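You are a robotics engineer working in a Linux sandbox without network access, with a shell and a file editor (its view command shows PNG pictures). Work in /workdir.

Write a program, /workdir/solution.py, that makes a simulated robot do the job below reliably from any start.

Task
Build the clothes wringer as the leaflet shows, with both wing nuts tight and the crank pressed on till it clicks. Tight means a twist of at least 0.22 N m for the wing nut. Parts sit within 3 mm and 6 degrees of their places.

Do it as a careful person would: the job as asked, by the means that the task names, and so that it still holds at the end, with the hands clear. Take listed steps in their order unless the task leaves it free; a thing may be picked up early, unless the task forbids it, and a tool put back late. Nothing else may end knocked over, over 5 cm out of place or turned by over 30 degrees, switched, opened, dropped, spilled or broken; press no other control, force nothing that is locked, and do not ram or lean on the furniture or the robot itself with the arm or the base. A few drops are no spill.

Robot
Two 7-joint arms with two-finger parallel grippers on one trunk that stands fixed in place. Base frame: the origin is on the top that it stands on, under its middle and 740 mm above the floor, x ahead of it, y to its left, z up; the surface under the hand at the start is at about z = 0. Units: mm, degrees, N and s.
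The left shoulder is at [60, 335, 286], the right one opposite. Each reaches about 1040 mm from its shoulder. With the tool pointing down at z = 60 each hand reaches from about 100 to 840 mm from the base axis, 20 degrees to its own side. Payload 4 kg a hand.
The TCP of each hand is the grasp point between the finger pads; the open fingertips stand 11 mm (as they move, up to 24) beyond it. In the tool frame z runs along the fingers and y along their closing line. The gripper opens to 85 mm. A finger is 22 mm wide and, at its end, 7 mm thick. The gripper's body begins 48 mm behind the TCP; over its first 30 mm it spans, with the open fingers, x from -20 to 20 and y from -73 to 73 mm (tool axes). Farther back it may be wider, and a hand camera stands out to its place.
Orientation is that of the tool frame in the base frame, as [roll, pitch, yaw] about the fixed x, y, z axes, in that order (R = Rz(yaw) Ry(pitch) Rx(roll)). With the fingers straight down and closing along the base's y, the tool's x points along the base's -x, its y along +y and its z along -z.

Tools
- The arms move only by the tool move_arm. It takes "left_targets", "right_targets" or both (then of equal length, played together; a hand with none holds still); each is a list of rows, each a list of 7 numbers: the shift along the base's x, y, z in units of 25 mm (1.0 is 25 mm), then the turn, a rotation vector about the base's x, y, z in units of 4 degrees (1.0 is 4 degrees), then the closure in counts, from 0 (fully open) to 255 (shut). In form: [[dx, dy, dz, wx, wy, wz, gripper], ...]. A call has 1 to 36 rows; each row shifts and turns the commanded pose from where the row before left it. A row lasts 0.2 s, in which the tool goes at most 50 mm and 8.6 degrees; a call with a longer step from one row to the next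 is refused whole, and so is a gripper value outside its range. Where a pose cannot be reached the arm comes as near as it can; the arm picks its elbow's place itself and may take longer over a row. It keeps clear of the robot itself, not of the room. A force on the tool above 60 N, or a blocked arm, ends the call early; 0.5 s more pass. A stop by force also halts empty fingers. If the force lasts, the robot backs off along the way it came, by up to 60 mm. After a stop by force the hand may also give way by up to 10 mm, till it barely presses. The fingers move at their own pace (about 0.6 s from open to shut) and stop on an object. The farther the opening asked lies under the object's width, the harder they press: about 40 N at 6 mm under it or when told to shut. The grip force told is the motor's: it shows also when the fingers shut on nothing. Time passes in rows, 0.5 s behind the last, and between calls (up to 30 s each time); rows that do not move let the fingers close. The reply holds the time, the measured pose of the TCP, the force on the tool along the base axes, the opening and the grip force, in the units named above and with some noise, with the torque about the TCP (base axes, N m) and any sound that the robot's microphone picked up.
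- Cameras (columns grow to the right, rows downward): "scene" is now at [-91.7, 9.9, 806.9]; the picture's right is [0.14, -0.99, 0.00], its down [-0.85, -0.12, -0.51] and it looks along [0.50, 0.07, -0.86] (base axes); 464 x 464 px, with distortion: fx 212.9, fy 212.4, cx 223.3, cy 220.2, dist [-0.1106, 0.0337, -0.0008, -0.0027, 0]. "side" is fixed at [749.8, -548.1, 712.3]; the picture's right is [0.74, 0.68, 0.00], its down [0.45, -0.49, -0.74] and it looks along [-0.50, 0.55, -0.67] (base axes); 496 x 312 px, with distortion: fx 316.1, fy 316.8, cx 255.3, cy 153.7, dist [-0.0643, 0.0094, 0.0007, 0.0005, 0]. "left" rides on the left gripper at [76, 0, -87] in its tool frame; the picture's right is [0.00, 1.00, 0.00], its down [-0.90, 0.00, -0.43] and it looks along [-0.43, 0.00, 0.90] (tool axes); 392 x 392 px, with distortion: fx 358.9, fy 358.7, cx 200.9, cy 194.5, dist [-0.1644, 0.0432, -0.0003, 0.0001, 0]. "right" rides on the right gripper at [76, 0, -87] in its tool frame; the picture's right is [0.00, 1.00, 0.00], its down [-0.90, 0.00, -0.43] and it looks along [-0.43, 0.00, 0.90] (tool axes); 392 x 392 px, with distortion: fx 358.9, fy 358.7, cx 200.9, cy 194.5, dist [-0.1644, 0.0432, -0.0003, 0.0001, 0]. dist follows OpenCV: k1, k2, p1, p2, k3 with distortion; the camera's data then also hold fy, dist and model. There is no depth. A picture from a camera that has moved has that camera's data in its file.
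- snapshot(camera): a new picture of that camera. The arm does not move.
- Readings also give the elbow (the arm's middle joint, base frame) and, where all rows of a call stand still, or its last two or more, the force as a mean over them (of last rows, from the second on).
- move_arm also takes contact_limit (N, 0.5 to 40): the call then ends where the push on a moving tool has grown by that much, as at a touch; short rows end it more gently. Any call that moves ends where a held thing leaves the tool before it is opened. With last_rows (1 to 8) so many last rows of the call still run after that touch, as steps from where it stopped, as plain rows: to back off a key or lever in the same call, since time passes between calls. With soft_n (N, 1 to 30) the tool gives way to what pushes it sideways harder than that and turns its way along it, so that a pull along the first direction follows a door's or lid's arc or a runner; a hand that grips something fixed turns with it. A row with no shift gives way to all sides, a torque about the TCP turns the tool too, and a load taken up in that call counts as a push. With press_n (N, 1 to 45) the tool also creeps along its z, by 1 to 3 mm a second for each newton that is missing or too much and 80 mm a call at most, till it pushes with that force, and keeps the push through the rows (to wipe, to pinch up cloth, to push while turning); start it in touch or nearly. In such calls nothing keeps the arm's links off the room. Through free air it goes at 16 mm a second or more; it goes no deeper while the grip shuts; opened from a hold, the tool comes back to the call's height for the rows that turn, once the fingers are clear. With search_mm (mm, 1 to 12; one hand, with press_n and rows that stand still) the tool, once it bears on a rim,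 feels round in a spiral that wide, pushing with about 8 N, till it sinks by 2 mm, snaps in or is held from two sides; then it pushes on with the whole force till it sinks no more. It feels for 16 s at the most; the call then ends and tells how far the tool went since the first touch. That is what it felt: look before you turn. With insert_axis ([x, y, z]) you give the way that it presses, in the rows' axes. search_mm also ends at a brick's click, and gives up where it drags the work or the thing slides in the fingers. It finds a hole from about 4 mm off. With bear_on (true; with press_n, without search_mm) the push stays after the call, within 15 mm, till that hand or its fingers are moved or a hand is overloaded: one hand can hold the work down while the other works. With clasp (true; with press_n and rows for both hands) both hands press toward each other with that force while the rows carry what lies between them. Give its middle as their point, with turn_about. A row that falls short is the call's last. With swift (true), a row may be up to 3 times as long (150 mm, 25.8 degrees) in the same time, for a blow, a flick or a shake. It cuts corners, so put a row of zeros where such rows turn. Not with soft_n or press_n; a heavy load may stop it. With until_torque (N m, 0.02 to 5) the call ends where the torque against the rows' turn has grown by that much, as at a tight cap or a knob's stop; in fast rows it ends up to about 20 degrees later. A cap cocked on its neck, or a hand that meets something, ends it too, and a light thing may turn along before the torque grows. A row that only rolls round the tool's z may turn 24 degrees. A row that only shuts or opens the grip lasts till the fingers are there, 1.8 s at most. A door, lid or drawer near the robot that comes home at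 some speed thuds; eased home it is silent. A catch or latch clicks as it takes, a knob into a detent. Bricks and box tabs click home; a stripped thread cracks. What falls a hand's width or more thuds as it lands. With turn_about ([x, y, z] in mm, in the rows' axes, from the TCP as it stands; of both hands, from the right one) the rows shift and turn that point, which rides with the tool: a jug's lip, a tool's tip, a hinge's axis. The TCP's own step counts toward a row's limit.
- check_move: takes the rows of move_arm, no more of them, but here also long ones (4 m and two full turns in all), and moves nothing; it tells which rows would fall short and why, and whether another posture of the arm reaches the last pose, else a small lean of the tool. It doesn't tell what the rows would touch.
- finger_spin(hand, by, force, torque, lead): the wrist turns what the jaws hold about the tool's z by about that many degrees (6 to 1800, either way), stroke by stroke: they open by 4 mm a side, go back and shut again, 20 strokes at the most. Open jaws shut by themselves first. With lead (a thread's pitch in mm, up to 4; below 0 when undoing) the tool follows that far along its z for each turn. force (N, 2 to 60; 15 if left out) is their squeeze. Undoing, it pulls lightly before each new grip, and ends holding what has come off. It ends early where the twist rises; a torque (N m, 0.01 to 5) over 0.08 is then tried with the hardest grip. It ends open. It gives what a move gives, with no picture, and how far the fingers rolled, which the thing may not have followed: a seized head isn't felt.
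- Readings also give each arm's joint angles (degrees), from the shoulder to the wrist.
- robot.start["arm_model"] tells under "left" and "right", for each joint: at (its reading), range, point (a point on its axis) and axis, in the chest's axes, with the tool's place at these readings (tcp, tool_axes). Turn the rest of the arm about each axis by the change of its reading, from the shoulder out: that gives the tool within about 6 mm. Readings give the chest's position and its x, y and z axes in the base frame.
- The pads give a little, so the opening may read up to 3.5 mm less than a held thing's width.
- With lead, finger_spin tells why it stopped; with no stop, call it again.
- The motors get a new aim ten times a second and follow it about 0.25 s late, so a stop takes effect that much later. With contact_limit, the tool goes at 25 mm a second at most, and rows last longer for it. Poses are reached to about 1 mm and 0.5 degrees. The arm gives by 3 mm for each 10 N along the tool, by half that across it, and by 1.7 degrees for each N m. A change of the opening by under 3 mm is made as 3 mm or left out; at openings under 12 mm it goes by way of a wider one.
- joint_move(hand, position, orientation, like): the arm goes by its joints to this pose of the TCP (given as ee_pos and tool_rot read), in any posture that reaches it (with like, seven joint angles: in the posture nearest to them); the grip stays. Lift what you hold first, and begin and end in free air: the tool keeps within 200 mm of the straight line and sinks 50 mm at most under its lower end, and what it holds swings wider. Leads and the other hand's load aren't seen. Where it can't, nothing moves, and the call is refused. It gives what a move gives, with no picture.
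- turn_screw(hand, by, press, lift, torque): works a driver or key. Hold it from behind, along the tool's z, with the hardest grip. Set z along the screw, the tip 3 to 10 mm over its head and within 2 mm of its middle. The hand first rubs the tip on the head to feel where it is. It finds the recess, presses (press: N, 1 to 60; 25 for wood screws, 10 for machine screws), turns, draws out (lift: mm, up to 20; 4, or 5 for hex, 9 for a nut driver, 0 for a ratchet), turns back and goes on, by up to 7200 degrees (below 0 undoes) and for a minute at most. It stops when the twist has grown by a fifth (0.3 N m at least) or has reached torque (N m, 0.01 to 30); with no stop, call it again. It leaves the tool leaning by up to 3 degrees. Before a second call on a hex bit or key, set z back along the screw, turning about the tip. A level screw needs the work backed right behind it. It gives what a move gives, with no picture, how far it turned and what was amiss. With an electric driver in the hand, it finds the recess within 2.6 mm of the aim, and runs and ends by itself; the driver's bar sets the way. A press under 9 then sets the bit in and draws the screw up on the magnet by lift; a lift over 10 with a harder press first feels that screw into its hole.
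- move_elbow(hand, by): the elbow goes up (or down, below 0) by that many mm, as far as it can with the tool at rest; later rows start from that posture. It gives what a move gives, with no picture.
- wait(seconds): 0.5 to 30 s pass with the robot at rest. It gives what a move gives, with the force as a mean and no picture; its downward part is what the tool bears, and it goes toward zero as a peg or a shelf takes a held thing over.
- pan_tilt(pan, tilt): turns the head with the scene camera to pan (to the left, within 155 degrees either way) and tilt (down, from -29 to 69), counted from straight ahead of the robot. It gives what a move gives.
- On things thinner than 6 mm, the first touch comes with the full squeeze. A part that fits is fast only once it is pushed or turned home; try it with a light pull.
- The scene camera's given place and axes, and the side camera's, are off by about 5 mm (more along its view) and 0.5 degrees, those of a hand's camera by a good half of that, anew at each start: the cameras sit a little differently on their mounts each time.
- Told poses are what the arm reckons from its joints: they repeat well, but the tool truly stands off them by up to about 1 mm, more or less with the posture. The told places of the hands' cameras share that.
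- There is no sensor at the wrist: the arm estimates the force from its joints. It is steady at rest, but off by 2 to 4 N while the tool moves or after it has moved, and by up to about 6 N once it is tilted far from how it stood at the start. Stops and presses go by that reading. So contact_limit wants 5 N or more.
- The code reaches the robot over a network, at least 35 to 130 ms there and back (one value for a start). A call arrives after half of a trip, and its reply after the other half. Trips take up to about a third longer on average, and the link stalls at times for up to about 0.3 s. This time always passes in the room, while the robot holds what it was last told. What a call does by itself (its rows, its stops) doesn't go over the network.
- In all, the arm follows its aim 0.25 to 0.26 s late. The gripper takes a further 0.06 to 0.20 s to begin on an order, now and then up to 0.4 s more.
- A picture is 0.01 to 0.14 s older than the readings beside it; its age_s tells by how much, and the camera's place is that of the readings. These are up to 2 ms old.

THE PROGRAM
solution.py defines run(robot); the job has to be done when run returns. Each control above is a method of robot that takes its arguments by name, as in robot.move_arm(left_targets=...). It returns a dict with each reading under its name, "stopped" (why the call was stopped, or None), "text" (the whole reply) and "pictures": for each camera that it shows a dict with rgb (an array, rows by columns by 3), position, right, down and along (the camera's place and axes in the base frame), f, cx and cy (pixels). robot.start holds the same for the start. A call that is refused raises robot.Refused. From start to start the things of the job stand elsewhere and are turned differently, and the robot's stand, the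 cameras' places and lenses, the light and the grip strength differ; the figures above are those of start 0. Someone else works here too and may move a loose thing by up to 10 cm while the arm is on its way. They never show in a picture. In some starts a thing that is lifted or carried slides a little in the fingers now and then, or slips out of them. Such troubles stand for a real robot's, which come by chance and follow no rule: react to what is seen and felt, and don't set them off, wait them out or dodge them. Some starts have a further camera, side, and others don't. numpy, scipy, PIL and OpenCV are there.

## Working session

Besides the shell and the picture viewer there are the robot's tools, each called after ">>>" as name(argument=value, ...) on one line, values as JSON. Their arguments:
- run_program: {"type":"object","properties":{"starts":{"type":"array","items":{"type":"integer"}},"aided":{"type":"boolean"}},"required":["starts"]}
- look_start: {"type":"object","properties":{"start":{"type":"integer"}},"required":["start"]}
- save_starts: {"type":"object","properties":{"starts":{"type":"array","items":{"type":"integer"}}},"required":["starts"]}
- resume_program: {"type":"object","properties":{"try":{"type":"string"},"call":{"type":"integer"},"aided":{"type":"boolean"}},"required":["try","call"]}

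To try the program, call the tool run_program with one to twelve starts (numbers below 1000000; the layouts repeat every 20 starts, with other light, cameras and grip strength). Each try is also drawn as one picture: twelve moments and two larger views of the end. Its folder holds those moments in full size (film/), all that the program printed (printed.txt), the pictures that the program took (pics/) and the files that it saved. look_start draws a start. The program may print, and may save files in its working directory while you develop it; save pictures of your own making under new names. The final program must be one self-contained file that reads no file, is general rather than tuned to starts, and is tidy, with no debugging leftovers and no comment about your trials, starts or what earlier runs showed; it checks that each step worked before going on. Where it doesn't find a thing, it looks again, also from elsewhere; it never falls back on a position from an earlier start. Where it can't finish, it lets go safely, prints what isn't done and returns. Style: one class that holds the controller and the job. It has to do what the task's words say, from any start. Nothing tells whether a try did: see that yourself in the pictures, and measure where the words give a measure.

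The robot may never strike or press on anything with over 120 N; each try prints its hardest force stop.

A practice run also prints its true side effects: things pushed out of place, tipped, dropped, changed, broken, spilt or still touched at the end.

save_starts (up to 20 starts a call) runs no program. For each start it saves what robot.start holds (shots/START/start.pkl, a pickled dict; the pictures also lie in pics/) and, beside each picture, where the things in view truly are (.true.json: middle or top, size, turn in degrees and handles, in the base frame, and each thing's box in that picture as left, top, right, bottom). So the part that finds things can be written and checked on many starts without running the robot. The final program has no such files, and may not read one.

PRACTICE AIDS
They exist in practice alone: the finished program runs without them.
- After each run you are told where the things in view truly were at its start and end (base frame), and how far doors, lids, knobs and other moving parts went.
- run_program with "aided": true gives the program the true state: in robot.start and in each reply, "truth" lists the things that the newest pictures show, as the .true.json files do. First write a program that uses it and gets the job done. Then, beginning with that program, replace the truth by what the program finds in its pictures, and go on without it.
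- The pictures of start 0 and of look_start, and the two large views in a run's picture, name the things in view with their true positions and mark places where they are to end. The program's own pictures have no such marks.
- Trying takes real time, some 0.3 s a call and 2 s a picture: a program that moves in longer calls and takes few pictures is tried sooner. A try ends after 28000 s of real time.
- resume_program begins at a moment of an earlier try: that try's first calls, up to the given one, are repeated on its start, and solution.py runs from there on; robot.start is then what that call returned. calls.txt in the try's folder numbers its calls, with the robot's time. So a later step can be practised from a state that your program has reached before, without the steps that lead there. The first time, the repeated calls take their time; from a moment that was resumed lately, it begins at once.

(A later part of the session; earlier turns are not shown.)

```bash
cd /workdir; cat src/4_ctl.py | sed -n 1,400p
```

```text
# ---------------------------------------------------------------- the controller and the job

SURE, LIKELY, FINE = 1.0, 0.55, (5, 4, 3, 2, 2)
SURVEY = [("left", 400), ("left", 200), ("right", -400), ("right", -200), ("right", 0)]
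SURVEY_SHIFTS = [(330, 0), (250, 60), (430, -60), (330, 120), (500, 0)]


def require(condition, trouble):
    if not condition:
        raise RuntimeError(trouble)


def cheapest(options, cost, surcharge, limit=np.inf):
    """The least total under the limit and its option; the surcharge is worked out only where it can matter."""
    best = limit, None
    for price, option in sorted(((cost(option), option) for option in options), key=lambda entry: entry[0]):
        if price < best[0]:
            best = min(best, (price + surcharge(option), option), key=lambda entry: entry[0])
    return best


class Wringer:
    """One hand works at a time, by its own camera, while the other waits at the side."""

    def __init__(self, robot):
        self.robot = robot
        self.state = robot.start
        self.hand = "right"
        self.aim = self.tool()
        self.closure = 0
        self.told = {hand: inv(self.tool(hand)) @ camera_of(robot.start["pictures"][hand]) for hand in SIDE}
        self.mount = dict(self.told)
        self.table, self.latest, self.frames, self.berths = {}, {}, {}, {}
        self.fixtures = list(ROBOT)
        self.todo = list(STEPS)
        self.built, self.loose, self.shunned, self.blanks, self.laid = [], [], [], [], []
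        self.load = None
        self.clicked = False
        self.attempt = 0

    # ------------------------------------------------------------ moving

    def reading(self, name):
        return self.state[f"{self.hand}_{name}"]

    def tool(self, hand=None):
        hand = hand or self.hand
        pose = shift(*self.state[hand + "_ee_pos"])
        pose[:3, :3] = Rotation.from_euler("xyz", self.state[hand + "_tool_rot"], degrees=True).as_matrix()
        return pose

    def follow(self, poses, **options):
        """Runs the tool through the poses; False where something stopped it."""
        for begin in range(0, len(poses), 36):
            way = [self.aim] + poses[begin:begin + 36]
            rows = [[*((b - a)[:3, 3] / 25), *(six_of(b @ inv(a))[3:] / 4), self.closure] for a, b in zip(way, way[1:])]
            self.state = self.robot.move_arm(**{self.hand + "_targets": np.array(rows).tolist()}, **options)
            miss = six_of(inv(way[-1]) @ self.tool())
            tracking = not self.state["stopped"] and norm(miss) < 2
            self.aim = way[-1] @ nudge(miss * (0.3 if tracking else 1))
            self.clicked |= any(sound in self.state["text"].partition("heard")[2] for sound in ("snap", "click"))
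            require(not self.load or self.gripping(), "it slipped out of the fingers")
            if self.state["stopped"]:
                return False
        return True

    def route(self, goal, step):
        """Poses on the straight way, turning the way round that the last joint allows."""
        hand, start = self.hand, self.aim
        guess = easy_yaw(hand, start) - SIDE[hand] * self.reading("joint angles")[6]
        first = guess + wrap(yaw_of(start) - guess)
        last = easy_yaw(hand, goal) + wrap(yaw_of(goal) - easy_yaw(hand, goal))
        if norm(six_of(inv(start) @ goal)[3:]) < 45 and norm((goal - start)[:2, 3]) < 100:
            last = first + wrap(last - first)
        a, b = np.r_[start[:3, 3], first, lean_of(start)], np.r_[goal[:3, 3], last, lean_of(goal)]
        count = int(np.ceil(max(norm((b - a)[:3]) / step, (abs(last - first) + norm((b - a)[4:])) / 8, 1)))
        return [tool_at(v[:3], v[3], v[4:]) for v in np.linspace(a, b, count + 1)[1:]]

    def move(self, goal, step=25.0, **options):
        return self.follow(self.route(goal, step) + [goal], **options)

    def drag(self, goals):
        """Takes the tool through the goals against a resistance, aiming ahead by as much as the arm gives."""
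        aim, ahead = self.aim, np.zeros(3)
        for goal in goals:
            self.aim, aim = aim, shift(*ahead) @ goal
            self.move(aim, 3)
            ahead = np.clip(ahead + (goal - self.tool())[:3, 3], -7, 7)

    def rise(self, z=TRAVEL, step=25.0):
        if self.aim[2, 3] < z - 3:
            self.move(shift(z=z - self.aim[2, 3]) @ self.aim, step)

    def raise_elbow(self):
        """Brings the elbow up, and undoes any half turn that the shoulder's joints have taken against each other."""
        hand = self.hand
        self.state = self.robot.move_elbow(hand=hand, by=300)
        joints = self.reading("joint angles")
        if abs(joints[0]) > 110 or abs(joints[2]) > 70:
            swing = -SIDE[hand] * heading(wrist_from_shoulder(hand, self.aim))
            roll = -SIDE[hand] * wrap(yaw_of(self.aim) - easy_yaw(hand, self.aim))
            with suppress(self.robot.Refused):
                self.state = self.robot.joint_move(hand=hand, position=self.reading("ee_pos"),
                                                   orientation=self.reading("tool_rot"), like=[swing, 10, 0, 90, 0, 80, roll])
        self.aim = self.tool()

    def aloft(self, goal):
        """A pose above the goal and above everything, with as much of the goal's lean as the arm manages there."""
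        point = [*goal[:2, 3], max(TRAVEL, goal[2, 3])]
        poses = [tool_at(point, yaw_of(goal), share * lean_of(goal)) for share in (1, 0.75, 0.5, 0.25)]
        return min(poses, key=lambda pose: max(strain(self.hand, pose), 0.9))

    def travel(self, goal):
        """Up, across above everything, and down to the goal; straight there where that is short and clear.
        A held part stays low as far as the way is clear."""
        def clear(pose):
            return self.room(pose, self.reading("opening")) > 18 and strain(self.hand, pose) < 0.9

        straight = self.route(goal, 25)
        if self.load and self.aim[2, 3] < 150:
            self.follow(list(takewhile(clear, self.route(shift(z=self.aim[2, 3] - goal[2, 3]) @ goal, 20))))
        elif not self.load and len(straight) < 10 and 90 < min(self.aim[2, 3], goal[2, 3]) < 285 and all(map(clear, straight)):
            if self.move(goal) and norm(six_of(inv(goal) @ self.aim)) < 5:
                return
        above = self.aloft(goal)
        for tolerance in (5, 5, 30):
            self.rise(above[2, 3])
            self.move(above, 25 if self.load else 35)
            self.raise_elbow()
            if norm(six_of(inv(above) @ self.aim)) < tolerance:
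                self.move(goal)
                break
        require(norm(six_of(inv(goal) @ self.aim)) < 5, "the arm did not get there")

    def grip(self, opening):
        self.closure = int(np.clip(round(255 * (1 - opening / 85)), 0, 255))
        self.follow([self.aim] * 3)

    def gripping(self):
        return self.reading("grip_force") > 8

    def park(self):
        self.travel(tool_at([300, 520 * SIDE[self.hand], 360], 90 * SIDE[self.hand]))

    def use(self, hand):
        if hand != self.hand:
            self.park()
            self.hand, self.closure = hand, 0
            self.aim = self.tool()

    # ------------------------------------------------------------ looking

    def look(self):
        picture = self.robot.snapshot(camera=self.hand)["pictures"][self.hand]
        if self.hand not in self.table:
            self.table[self.hand] = commonest_tint(picture["rgb"])
        tool = camera_of(picture) @ inv(self.told[self.hand])
        self.latest[self.hand] = make_view(picture, tool, self.mount[self.hand], self.reading("opening"), self.table[self.hand])
        return self.latest[self.hand]

    def observe(self, part, pose):
        """Three pictures of a part at about this pose: from above and aslant from two sides."""
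        middle, others = apply(pose, part.core.mean(0)), self.assembly() + self.fixtures
        points = apply(pose, part.point[::len(part.point) // 80])
        axes = (turn(Z, 25 * self.attempt) @ level(pose))[:3, :3]

        def cost(tool):
            return strain(self.hand, tool) + tool[2, 3] / 300 + norm(six_of(inv(self.aim) @ tool)[3:]) / 250

        def flaws(tool):
            view = SimpleNamespace(**{**vars(self.latest[self.hand]), "camera": tool @ self.mount[self.hand],
                                      "blockers": [(finger_shape(85), tool)]})
            return 3 * (self.room(tool, 85) < 20) + 4 * (1 - in_sight(view, points, others).mean())

        views = []
        for slants in ([0 * X], [24 * X, -24 * X], [24 * Y, -24 * Y]):
            tools = [shift(*middle) @ turn(axes @ slant) @ overhead((160 + 1.5 * part.radius + extra) * Z, yaw)
                     for slant, extra, yaw in product(slants, (0, 70, 140), range(0, 360, 30))]
            self.travel(cheapest(tools, cost, flaws)[1])
            views.append(self.look())
        return views

    def survey(self, x, y):
        """Pictures of the whole table from above, by hand."""
        views = {hand: [] for hand in SIDE}
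        for hand, side in sorted(SURVEY, key=lambda spot: spot[0] != self.hand):
            self.use(hand)
            self.travel(overhead([x, side + y * SIDE[hand], 440], 90 * SIDE[hand]))
            views[hand].append(self.look())
        return views

    def calibrate(self, frame):
        """Finds the camera's true place on the hand, and the frame's pose as this hand sees it, from three sides."""
        views = []
        for yaw in 90 * SIDE[self.hand] * np.array([1, 2, 3]):
            self.travel(tool_at([*(frame[:2, 3] - 45 * turn(Z, yaw)[:2, 0]), 300], yaw))
            views.append(self.look())
        pads = make_shape(pad_solids(85.2))
        bare = [SimpleNamespace(**{**vars(view), "blockers": []}) for view in views]

        def unpack(numbers):
            return self.told[self.hand] @ nudge(numbers[3:]), about(frame, [*numbers[:2], 0, 0, 0, numbers[2]])

        def scene(numbers):
            mount, pose = unpack(numbers)
            return ([(view, view.tool @ mount, FRAME, pose, ()) for view in views]
                    + [(view, view.tool @ mount, pads, view.tool, ()) for view in bare])

        found = fit(scene, [6, 6, 3, 2, 2.5, 3.5, 0.2, 0.2, 0.2], reaches=(20, 16, 12, 8, 6, 4, 3, 2, 2))
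        log('calibrate', found, [round(agreement(v, s, p, o), 2) for v, _, s, p, o in scene(found)], six_of(unpack(found)[1]))  #DEV
        require(min(agreement(view, FRAME, pose, others) for view, _, _, pose, others in scene(found)[:3]) > 0.35,
                "the frame is not where it seemed to be")
        self.mount[self.hand], self.frames[self.hand] = unpack(found)

    def find_frame(self, views):
        """Finds the frame, or where it stands now."""
        if len(self.frames) == len(SIDE):
            frame = track_frame(views, self.frames[self.hand], self.built)
            require(frame is not None, "the frame is not to be seen")
            return self.note_frame(frame, 3)
        sightings = [sighting for view in views for sighting in search(view, "frame", self.fixtures, FLOORS[0])]
        require(sightings, "the frame is not to be seen")
        frame = level(max(sightings, key=lambda sighting: sighting.score).pose)
        frame[2, 3] = 0
        for hand in sorted(SIDE, key=lambda hand: hand != self.hand):
            self.use(hand)
            self.calibrate(frame)

    def note_frame(self, frame, least=1.8):
        """Enters the frame's pose for both hands, if it is clearly not where it was."""
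        change = level(frame @ inv(self.frames[self.hand]))
        change[2, 3] = 0
        corners = apply(self.frames[self.hand], FRAME.corners)
        if norm(apply(change, corners) - corners).mean() > least:
            log('FRAME MOVED', six_of(inv(self.frames[self.hand]) @ frame))  #DEV
            self.frames = {hand: change @ pose for hand, pose in self.frames.items()}

    def look_round(self):
        """Finds the frame and all the parts that are still to be fitted; each attempt looks from other places.
        Clear sightings count first, then what was seen before, then mere likenesses at any height."""
        views = self.survey(*SURVEY_SHIFTS[max(self.attempt - 1, 0) % len(SURVEY_SHIFTS)])
        everything = views["left"] + views["right"]
        self.fixtures = ROBOT + (find_leaflet(everything) or self.fixtures[len(ROBOT):])
        self.find_frame(everything)
        for hand in SIDE:
            for view in views[hand]:
                view.camera = view.tool @ self.mount[hand]
        wanted, earlier, self.loose = [step.name for step in self.todo], self.loose, []

        def sightings(floors, least):
            found = [thing for name, view, floor in product(set(wanted), everything, floors)
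                     for thing in search(view, name, self.assembly() + self.fixtures, floor)
                     if thing.score > least and floor in self.floors_at(thing.middle)]
            return sorted(found, key=lambda thing: 0.2 * self.on_frame(thing.middle) - thing.score + 0.3 * sum(
                name == thing.name and norm(middle - thing.middle) < 30 for name, middle in self.blanks))

        def admit(things):
            for new in things:
                if new.name in wanted and all(norm(new.middle - old.middle) > 18 and (
                        new.name != old.name or gap(new.part, new.pose, old.part, old.pose) > -4) for old in self.loose):
                    wanted.remove(new.name)
                    self.loose.append(new)
                    self.berths.setdefault(new.name, shift(*new.pose[:2, 3], LEVELS[1]) @ turn(Z, heading(new.pose[:3, 0])))
                    log('found', new.name, new.pose[:3, 3], round(heading(new.pose[:3, 0])), new.pose[2, :3], round(getattr(new, 'score', 0), 2))  #DEV

        admit(thing for thing in sightings(FLOORS[:1], SURE) if not self.on_frame(thing.middle))
        log('unsure', wanted, [(t['name'], t['centre'], t['yaw'], t['tilt']) for t in self.robot.seen.values() if t['name'].replace('wringer ', '') in wanted])  #DEV
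        admit(earlier)
        admit(sightings(FLOORS, LIKELY))
        for v in everything: overlay(v, [(t.part, t.pose) for t in self.loose], f'o{self.robot.n:03d}_survey{[id(e) for e in everything].index(id(v))}')  #DEV

    def on_frame(self, point, margin=0):
        return all(abs(apply(inv(self.frames[self.hand]), point)[:2]) < np.add((122, 55), margin))

    def floors_at(self, point):
        """The heights at which a loose part may lie there."""
        return FLOORS if self.on_frame(point, 25) else FLOORS[:2]

    def inspect(self, thing):
        """The loose part as near pictures show it; it takes the place of what was known of it."""
        self.use("left" if thing.middle[1] > 0 else "right")
        views = self.observe(thing.part, thing.pose)
        self.forget(thing)
        others = self.assembly() + self.fixtures
        found = locate(views, thing.name, others, self.floors_at(thing.middle), thing.middle)
        log('inspect', thing.name, *((found.pose[:3, 3], round(heading(found.pose[:3, 0])), found.pose[2, :3], found.odd, found.shown, truly(self, thing.name, found.pose)) if found else ['NONE', truly(self, thing.name, thing.pose)]))  #DEV
        overlays(views, thing.name, (found or thing).pose, 'inspect', thing.middle)  #DEV
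        return self.note(found) if found else self.doubt(thing, "it is not where it seemed to be")

    def doubt(self, thing, trouble):
        """Drops a sighting that has led nowhere; the next look round prefers others."""
        self.forget(thing)
        self.blanks.append((thing.name, thing.middle))
        raise RuntimeError(trouble)

    def note(self, thing):
        """Enters a loose part, in place of any of its kind that was thought to lie there."""
        self.loose = [thing] + [old for old in self.loose if old.name != thing.name
                                or norm(old.middle - thing.middle) > thing.part.radius]
        return thing

    def forget(self, thing):
        self.loose = [other for other in self.loose if other is not thing]

    def assembly(self):
        frame = self.frames[self.hand]
        return [(FRAME, frame)] + [(part, frame @ place) for part, place in self.built]

    # ------------------------------------------------------------ choosing a hand and a hold

    def room(self, tool, opening, skip=None):
        """How far the hand and its load would be from the things around them."""
        things = self.assembly() + self.fixtures + [(t.part, t.pose) for t in self.loose if t is not skip]
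        own = [(hand_shape(round(opening)), tool)] + ([(self.load.part, tool @ self.load.held)] if self.load else [])
        return min(gap(*mine, *thing) for mine, thing in product(own, things))

    def plan(self, things, holds, places, lifts, limit, steepest):
        """The easiest way to take one of the things to one of the places, which are (cost, pose in the frame)."""
        @cache
        def taking(i, h):
            tool, width = things[i].pose @ holds[h].tool, holds[h].width + 11
            return 3 * np.exp(-min(self.room(backed(tool, up), width, things[i]) + up / 20 for up in (0, 30, 70)) / 2)

        @cache
        def putting(p, h):
            for lift in lifts:
                room = self.room(self.frames[self.hand] @ shift(z=lift) @ places[p][1] @ holds[h].tool,
                                 holds[h].width + 3, things[0])
                if room > 3:
                    break
            return 3 * np.exp(-room / 2) + (lift - lifts[0]) / 60, lift

        def surcharge(option):
            _, _, h, i, p = option
            return taking(i, h) + putting(p, h)[0] + limit * (putting(p, h)[0] > 3.5)

        options = []
        for hand, (h, hold), (i, thing) in product(SIDE, enumerate(holds), enumerate(things)):
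            tool = thing.pose @ hold.tool
            cost = hold.cost + effort(hand, tool) + 0.05 * (hand != self.hand)
            if cost < limit and norm(lean_of(tool)) < steepest and taking(i, h) < 3:
                cost += 0.7 * sum(norm(six_of(inv(tool) @ failed)) < 15 for failed in self.shunned)
                options += [(cost + price + effort(hand, self.frames[hand] @ place @ hold.tool), hand, h, i, p)
                            for p, (price, place) in enumerate(places)]
        cost, option = cheapest(options, lambda option: option[0], surcharge, limit)
        if not option:
            log('plan', things[0].name, 'None', len(options))  #DEV
            return None
        _, hand, h, i, p = option
        log('plan', things[0].name, round(cost, 2), hand, round(taking(i, h), 2), putting(p, h), places[p][0], 'lean', lean_of(things[i].pose @ holds[h].tool), lean_of(self.frames[hand] @ places[p][1] @ holds[h].tool), 'w', holds[h].width, round(yaw_of(things[i].pose @ holds[h].tool)), round(yaw_of(self.frames[hand] @ places[p][1] @ holds[h].tool)))  #DEV
        return SimpleNamespace(cost=cost, hand=hand, hold=holds[h], thing=things[i], place=places[p][1], lift=putting(p, h)[1])

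    def plan_step(self, step, things):
        return self.plan(things, step.holds, [(0, step.seat @ way) for way in step.turns], step.lifts, 3.3, 55)

    def plan_laying_out(self, thing):
        places = self.open_places(thing.name, thing)
        return (self.plan([thing], firm_holds(thing.name), places, [8], 8, 70)
                or self.plan([thing], rough_holds(thing), places, [8], 10, 70))

    def open_places(self, name, skip=None):
        """Where a part can be put down, as (cost, pose in the frame): a nut on the top bar, another small part
        where a large flat one lay, a large one where it lay itself. Turns that were used before cost more, and so
        do places of the crank from which no hand could fit it."""
        part, frame, last = PARTS[name], self.frames[self.hand], STEPS[-1]
        fitting = [(hand, hold, min(effort(hand, frame @ last.seat @ way @ hold.tool) for way in last.turns))
                   for hand, hold in product(SIDE, last.holds)]

        def sequel(place):
            return min(4, *(cost + effort(hand, frame @ place @ hold.tool) for hand, hold, cost in fitting)) if part is CRANK else 0

        own = [inv(frame) @ self.berths[name]]
        flat = [inv(frame) @ self.berths[other] @ shift(x) for other in ("drip pan", "top bar") for x in (-30, 30)]
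        spots = [shift(z=NUT_SEAT)] if part is NUT else own + flat if part is CRANK else flat if part.radius < 60 else own
        places = [(cost + (spot is own[0] and yaw % 180 > 0), spot @ turn(Z, yaw) @ lie)
                  for spot, yaw, (cost, lie) in product(spots, range(0, 360, 30), HANDLING[name][1])]
        return [(cost + sequel(place) + 1.5 * sum(abs(np.diag(inv(old) @ place)[:3]).min() > 0.9 for old in self.laid), place)
                for cost, place in places if all(gap(part, frame @ place, t.part, t.pose) > 4 for t in self.loose if t is not skip)]

    def choose_crank_end(self):
        """Turns the frame's coordinates so that x points to the end at which the crank is easier to press on."""
        missing = {step.name for step in STEPS} - set(self.berths)
        require(not missing, "not to be seen: " + ", ".join(sorted(missing)))
        loose, costs = self.loose, []
        self.loose = [thing for thing in loose if thing.part is CRANK]
        self.built = [(step.part, step.seat) for step in STEPS[:-1]]
        ends = [self.frames, {hand: frame @ HALF_TURN for hand, frame in self.frames.items()}]
        for self.frames in ends:
            plan = self.plan_step(STEPS[-1], self.loose)
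            costs.append(plan.cost if plan else np.inf)
        self.frames, self.loose, self.built = ends[np.argmin(costs)], loose, []

    # ------------------------------------------------------------ taking and putting

    def see_loose(self, thing, views, **options):
        """Renews the pose of a loose part that the fingers are about to take."""
        others = self.assembly() + [(t.part, t.pose) for t in self.loose if t is not thing]
        before = thing.pose  #DEV
```

```bash
cd /workdir; cat src/4_ctl.py | sed -n 400,770p
```

```text
        before = thing.pose  #DEV
        fits = relocate(views, thing, others, **options)
        log('near', thing.pose[:3, 3] - before[:3, 3], thing.pose[:3, 3], np.degrees(np.arcsin(thing.pose[2, :3].clip(-1, 1))), round(fits, 2), truly(self, thing.name, thing.pose))  #DEV
        overlay(views[-1], [(thing.part, thing.pose)], f'o{self.robot.n:03d}_near')  #DEV
        if fits < 0.33:
            self.forget(thing)
            raise RuntimeError("it is no longer where it was")

    def approach(self, thing, hold):
        """Brings the open fingers just above the part, which is looked at from two places on the way."""
        def merit(pose):
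            sight = apply(inv(pose @ self.mount[self.hand]), thing.middle)
            return (min(self.room(pose, self.reading("opening"), thing), 12) - 12 * (strain(self.hand, pose) > 1)
                    - 8 * (max(abs(sight[:2])) > 0.4 * sight[2]))

        tool = settled(thing) @ hold.tool
        above, axes = backed(tool, 55 + 0.6 * thing.part.radius), level(tool)[:3, :2]
        asides = [(-45, 0), (-30, 0), (-15, 0), (0, 0), (30, 35), (30, -35), (30, 0), (55, 0)]
        if min(self.room(backed(tool, up), 85, thing) for up in (55, 100, 150)) < 8:
            self.grip(hold.width + 11)
        self.travel(max((shift(*axes @ aside) @ above for aside in asides), key=merit))
        first = self.look()
        self.see_loose(thing, [first])
        self.move(backed(settled(thing) @ hold.tool, 55))
        self.grip(hold.width + 11)
        self.move(backed(settled(thing) @ hold.tool, 30))
        sight = (first.camera - thing.pose)[:3, 3]
        self.see_loose(thing, [first, self.look()], moves=[sight * z / sight[2] for z in (0, -4, 4)], sink=3)

    def take(self, plan):
        """Grips the part as planned, and notes how it sits in the hand before it is lifted."""
        self.use(plan.hand)
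        thing, hold, part = plan.thing, plan.hold, plan.thing.part
        self.shunned.append(thing.pose @ hold.tool)
        self.approach(thing, hold)
        goal = settled(thing) @ hold.tool
        self.move(goal, 2.5, contact_limit=8)
        require(norm((self.tool() - goal)[:3, 3]) < 4, "the fingers met something")
        self.grip(hold.width - hold.squeeze)
        narrower = hold.width - self.reading("opening")
        require(self.gripping() and -4 < narrower < max(hold.squeeze - 4, 4), "the fingers missed it")
        self.forget(thing)
        view, tilt = self.look(), tilt_slack(thing)
        others = self.assembly() + [(t.part, t.pose) for t in self.loose]
        pads = shift(*apply(goal, tip_reach(hold.width) * Z))
        poses = [refine([view], part, pads @ turn(Z, angle) @ inv(pads) @ thing.pose, [2, 2, 0.05, tilt, tilt, 3], others,
                        (10, 8, 6, 4, 3, 2, 2)) for angle in (range(-60, 61, 8) if narrower > 4 else [0])]
        pose = max(poses, key=lambda pose: agreement(view, part, pose, others))
        held = inv(view.tool) @ pose
        self.load = SimpleNamespace(name=thing.name, part=part, held=held, seen=in_hand(view, part, held))
        log('held', six_of(held @ hold.tool), 'seen', six_of(self.load.seen @ hold.tool), round(agreement(view, part, pose, others), 2), round(agreement(view, part, view.tool @ self.load.seen), 2), truly(self, thing.name, pose))  #DEV
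        overlay(view, [(part, pose)], f'o{self.robot.n:03d}_held')  #DEV
        self.rise(self.aim[2, 3] + 24, 6)
        self.rise(self.aim[2, 3] + 30, 15)

    def watch_load(self):
        """A picture, after which the held part's pose takes in any sliding."""
        load, view, others = self.load, self.look(), self.assembly()
        seen = in_hand(view, load.part, load.seen, others)
        slid = norm(apply(seen, load.part.corners) - apply(load.seen, load.part.corners)).mean()
        before, after = (agreement(view, load.part, view.tool @ held, others) for held in (load.seen, seen))
        if slid > 1.2 and after > before + 0.13:
            load.held, load.seen = seen @ inv(load.seen) @ load.held, seen
        log('watch', 'SLID' * (load.seen is seen), round(slid, 2), round(before, 2), round(after, 2), truly(self, None, view.tool @ load.held))  #DEV
        view.blockers.append((load.part, view.tool @ load.seen))
        return view

    def let_go(self, wider=11):
        """Opens the fingers a little, draws back any finger that is under the part, rises and opens them fully."""
        underneath, self.load = self.load and abs(self.aim[2, 1]) > 0.55, None
        self.grip(self.reading("opening") + wider)
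        if underneath:
            self.move(shift(z=3) @ self.aim, 1.5)
            self.move(shift(*-20 * self.aim[:2, 2], 1) @ self.aim, 2)
        self.move(shift(z=25) @ self.aim if underneath else backed(self.aim, 25), 5)
        self.rise(260)
        self.grip(85)

    def put_aside(self):
        """Lowers the held part onto an open place, as near upright as the hold allows, and lets go."""
        load, frame = self.load, self.frames[self.hand]

        def tool(place, lift=0):
            return shift(z=lift) @ frame @ place @ inv(load.held)

        def crowding(option):
            return 3 * np.exp(-self.room(tool(option[1], 8), self.reading("opening") + 11) / 2)

        places = self.open_places(load.name)
        require(places, "there is no room to put it down")
        _, (_, place) = cheapest(places, lambda option: option[0] + effort(self.hand, tool(option[1])), crowding)
        log('aside', six_of(frame @ place), lean_of(tool(place)))  #DEV
        self.travel(tool(place, 30))
        self.watch_load()
        self.move(tool(place, 8), 4, contact_limit=8)
        self.move(tool(place, -4), 1, contact_limit=6)
        self.let_go()
        self.laid.append(shift(*-place[:3, 3]) @ place)
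        return self.note(make_thing(load.name, frame @ place))

    def aim_at(self, step, views):
        """The frame's pose, as the pictures show it around the step's seat."""
        others = self.assembly()[1:]
        frame = refine(views, FRAME, self.frames[self.hand], [0.8, 0.8, 0.5, 0.03, 0.03, 0.15], others, FINE)
        log('frame', six_of(inv(self.frames[self.hand]) @ frame), [round(agreement(v, FRAME, frame, others), 2) for v in views])  #DEV
        require(agreement(views[0], FRAME, frame, others) > 0.3, "the frame has moved")
        if step.guide:
            shape, place = step.guide
            frame = refine(views, shape, frame @ place, [0.8, 0.8, 0.3, 0.01, 0.01, 0.01], (), FINE) @ inv(place)
            log('guide', six_of(inv(self.frames[self.hand]) @ frame))  #DEV
        overlay(views[-1], [views[-1].blockers[-1], (step.guide[0], frame @ step.guide[1]) if step.guide else (FRAME, frame)], f'o{self.robot.n:03d}_aim', others * (not step.guide))  #DEV
        return frame

    def insert(self, step, plan):
        """Brings the held part to its seat; where it meets an edge, draws back and tries a little to one side."""
        frame = self.frames[self.hand]
        across = np.array([1.6 * Z, Y] if step.axis is X else [X, Y])

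        def goal(distance, poke=(0, 0)):
            return frame @ shift(*(distance * step.axis + poke @ across)) @ plan.place @ inv(self.load.held)

        def still_to_go():
            return (inv(frame) @ self.tool() @ self.load.held - plan.place)[:3, 3] @ step.axis

        distance = step.catch + 10
        start = goal(distance)
        lookout = min((shift(*side * frame[:2, 1], max(z - start[2, 3], 0)) @ start
                       for z in (TRAVEL, 250, 210) for side in (70, -70)),
                      key=lambda pose: strain(self.hand, pose) + 3 * (self.room(pose, 85) < 20) - pose[2, 3] / 80)
        self.travel(lookout)
        first = self.watch_load()
        frame = self.aim_at(step, [first])
        self.move(shift(z=(lookout - start)[2, 3]) @ goal(distance))
        if not self.move(goal(distance), 5, contact_limit=9):
            require(step.axis is Z, "something is in the way")
            distance = still_to_go() + 10
            self.move(goal(distance), 2)
        deepest, pokes, self.clicked = np.inf, [np.zeros(2)], False
        while pokes:
            poke = pokes.pop(0)
            frame = self.aim_at(step, [first, self.watch_load()])
            self.move(goal(distance - 4, poke), 2)
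            self.move(goal(plan.lift or -3, poke), 1.3, contact_limit=9)
            left = still_to_go()
            log('POKE', step.name, poke, round(left - plan.lift, 2))  #DEV
            if left < plan.lift + min(step.catch / 2, 5.5) or self.clicked and step.part is CRANK:
                return
            if left < deepest - 4:
                deepest, pokes = left, list(poke + POKES)
            distance = max(deepest + 10, left + 6)
            self.move(goal(distance, poke), 2)
        self.move(goal(max(distance, step.catch + 7)), 3)
        raise RuntimeError("it does not go in")

    def see_at_seat(self, step, views):
        """The part's pose if the pictures show it at or near its seat, and how far from the seat that is."""
        frame, others = self.frames[self.hand], self.assembly()
        if len(views) > 1:
            frame = refine(views, FRAME, frame, [0.8, 0.8, 0.5, 0.03, 0.03, 0.15], others[1:], FINE)
            self.note_frame(frame)
        seats = np.array([frame @ step.seat @ way for way in step.ways])
        pose = best_pose(views, step.part, seats, step.play, others)
        shown, off = evidence(views, step.part, pose, others)[:2], norm((pose - seats)[:, :3, 3]).min()
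        log('SEATED', step.name, len(views), all(shown > step.proof), round(off, 1), six_of(inv(frame @ step.seat) @ pose), shown, truly(self, step.name, pose))  #DEV
        overlays(views, step.name, pose, 'seated', (frame @ step.seat)[:3, 3])  #DEV
        return (pose if all(shown > step.proof) else None), off

    def see_seated(self, step, trouble):
        """The pose of a fitted part, from where the hand is."""
        pose, off = self.see_at_seat(step, [self.look()])
        require(pose is not None and off < 5, trouble)
        return pose

    def seated(self, step):
        """Whether the part is seen in its seat; one that is only near it counts as loose."""
        pose, off = self.see_at_seat(step, self.observe(step.part, self.frames[self.hand] @ step.seat))
        if pose is None:
            return False
        thing = self.note(make_thing(step.name, pose, odd=True))
        if off < (2.4 if step.play is LENGTHWISE else 4):
            self.forget(thing)
            return True
        return False

    # ------------------------------------------------------------ the wing nuts and the crank

    def twist(self):
        """The torque against turning clockwise, as the resting arm reads it."""
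        self.follow([self.aim] * 2)
        return self.reading("torque")[2]

    def roll(self, angle, pace, **options):
        """Turns the tool clockwise about the vertical."""
        angles = np.linspace(0, angle, 1 + int(np.ceil(abs(angle) / pace)))[1:]
        return self.follow([about(self.aim, np.array([0, 0, 0, 0, 0, -a])) for a in angles], **options)

    def spare_roll(self):
        """How far the wrist can comfortably go on turning clockwise."""
        return 90 + wrap(yaw_of(self.aim) - easy_yaw(self.hand, self.aim))

    def wind(self, push):
        """Turns the nut between the pads till the wrist ends, or its wings push the pads apart with that force."""
        for _ in range(8):
            if self.spare_roll() < 5:
                break
            free = self.roll(self.spare_roll(), 10, until_torque=0.35)
            for count in range(16):
                if self.reading("grip_force") > push and not self.state["stopped"]:
                    return True
                if self.reading("grip_force") < 3 and (free or count > 2):
                    break
                self.roll(3, 1.5)
        return False

    def tighten(self, step):
        """Screws the nut down by half turns, with the fingers as a fork round its body, till it is well tight."""
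        stud = apply(self.frames[self.hand], step.seat[:3, 3])
        easy = easy_yaw(self.hand, tool_at(stud, 0))
        self.travel(tool_at(stud + 70 * Z, easy))
        nut = self.see_seated(step, "it is not on its stud")
        goal = tool_at([*nut[:2, 3], NUT_SEAT + 5 + tip_reach(NUT_FORK)], easy + 10 + wrap(heading(nut[:3, 0]) - easy - 10, 180))
        self.grip(52)
        self.move(shift(z=35) @ goal)
        self.move(goal, 2.5, contact_limit=9)
        require(norm((self.tool() - goal)[:3, 3]) < 3, "the fingers met something")
        push = 14
        for _ in range(20):
            self.grip(NUT_FORK)
            require(self.reading("opening") < NUT_FORK + 5, "the fingers are on its wings")
            if self.wind(push):
                loaded = self.twist()
                self.grip(52)
                log('TWIST', push, loaded, self.twist())  #DEV
                if loaded - self.twist() > 0.33:
                    return self.let_go()
                push = min(push + 3, 22)
            else:
                self.grip(52)
            self.roll(-190 if self.spare_roll() < 30 else -10, 12)
        raise RuntimeError("it does not get tight")

    def press_crank(self, step):
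        """Pushes the held crank along the roller, ever harder, till it clicks; takes it off again if it does not."""
        frame, start = self.frames[self.hand], self.aim
        out, ahead = frame[:3, 0], 0

        def frame_slid():
            return -(inv(frame @ step.seat) @ self.tool() @ self.load.held)[0, 3] - ROLLER_PLAY

        while not self.clicked and ahead < 40 and self.reading("contact_force") @ out < 50 and frame_slid() < 6:
            ahead += 3
            if not self.follow([shift(*(back - ahead) * out) @ start for back in (2, 1, 0, 0, 0)]):
                break
            self.aim = shift(*-ahead * out) @ start
        self.note_frame(frame @ shift(-max(frame_slid(), 0)))
        self.move(shift(*3 * out) @ self.tool() if self.clicked else shift(*30 * out) @ start, 2)
        require(self.clicked, "it does not click")
        self.let_go(6)

    def hang_crank(self, step):
        """Leads the crank by its handle till it hangs down, with the roller drawn back to the middle."""
        for _ in range(4):
            crank, off = self.see_at_seat(step, self.observe(CRANK, self.frames[self.hand] @ step.seat))
            require(crank is not None and off < 7, "it is not on the roller")
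            seat = self.frames[self.hand] @ step.seat
            out, _, _, rolled = six_of(inv(seat) @ crank)[:4]
            if abs(rolled) < 3.5 and abs(out) < 1.6:
                return
            course = [(out, rolled)] + [(0, angle) for angle in np.linspace(rolled, 0, 2 + int(abs(rolled) / 10))[1:]]
            ways = [[shift(*apply(seat @ shift(x) @ turn(X, angle), HANDLE) - seat[:3, 3]) @ seat @ hold.tool
                     for x, angle in course] for hold in HANDLE_HOLDS]
            way = min(ways, key=lambda way: max(strain(self.hand, tool) + (self.room(tool, 36) < 5) for tool in way))
            self.grip(HANDLE_WIDTH + 11)
            self.travel(backed(way[0], 25))
            require(self.move(way[0], 2.5, contact_limit=9), "the fingers met something")
            self.grip(HANDLE_WIDTH - 2)
            self.drag(way[1:] + 2 * way[-1:])
            self.let_go()
        raise RuntimeError("it does not turn down")

    # ------------------------------------------------------------ the job

    def prepare(self):
        if not self.attempt:
            self.use("left")
            self.look_round()
        self.choose_crank_end()

    def fetch(self, step):
        """Takes the step's part in a hold that it can be fitted with, laying it out afresh where it lies awkwardly."""
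        things = [thing for thing in self.loose if thing.name == step.name]
        require(things, "it is not to be seen")
        plan = self.plan_step(step, things) if len(things) > 1 else None
        thing = plan.thing if plan else things[0]
        for _ in range(4):
            thing = self.inspect(thing)
            plan = self.plan_step(step, [thing])
            if plan:
                self.take(plan)
                return plan
            self.take(self.plan_laying_out(thing) or self.doubt(thing, "no hand can get at it"))
            thing = self.put_aside()
        raise RuntimeError("it does not lie so that it can be fitted")

    def fit_part(self, step):
        if self.attempt and self.seated(step):
            return
        self.insert(step, self.fetch(step))
        if step.part is CRANK:
            return self.press_crank(step)
        self.let_go()
        require(self.seated(step), "it does not sit in its place")

    def recover(self):
        """Puts down what the hand holds, and brings the hand up clear."""
        if self.load and self.gripping():
            self.put_aside()
        else:
            self.let_go()

    def persist(self, name, action, *arguments):
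        """Does something; where that fails, looks round and has another go, with the same hand to begin."""
        for self.attempt in range(8):
            try:
                if self.attempt:
                    hand = self.hand
                    self.recover()
                    self.look_round()
                    self.use(hand)
                return action(*arguments)
            except (RuntimeError, self.robot.Refused) as trouble:
                print(f"{name}: {trouble}")
                log('TROUBLE', name, trouble)  #DEV
        raise RuntimeError(name)

    def do_step(self, step):
        self.persist(step.name, self.fit_part, step)
        if step.part is NUT:
            keep(self, 'nut on')  #DEV
            self.persist(step.name, self.tighten, step)
        if step.part is CRANK:
            self.persist(step.name, self.hang_crank, step)
        self.built.append((step.part, step.seat))
        self.shunned, self.blanks, self.laid = [], [], []

    def build(self):
        try:
            if not self.frames:  #DEV0
                self.persist("looking round", self.prepare)
            while self.todo:
                keep(self, self.todo[0].name)  #DEV
                self.do_step(self.todo[0])
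                self.todo.pop(0)
            print("The wringer is built.")
        except RuntimeError:
            print("Not done:", ", ".join(step.name for step in self.todo))
            for way_out in (self.recover, self.let_go):
                with suppress(RuntimeError, self.robot.Refused):
                    way_out()
        with suppress(RuntimeError, self.robot.Refused):
            self.park()


def run(robot):
    return dev_run(robot)  #DEV
    Wringer(robot).build()
```

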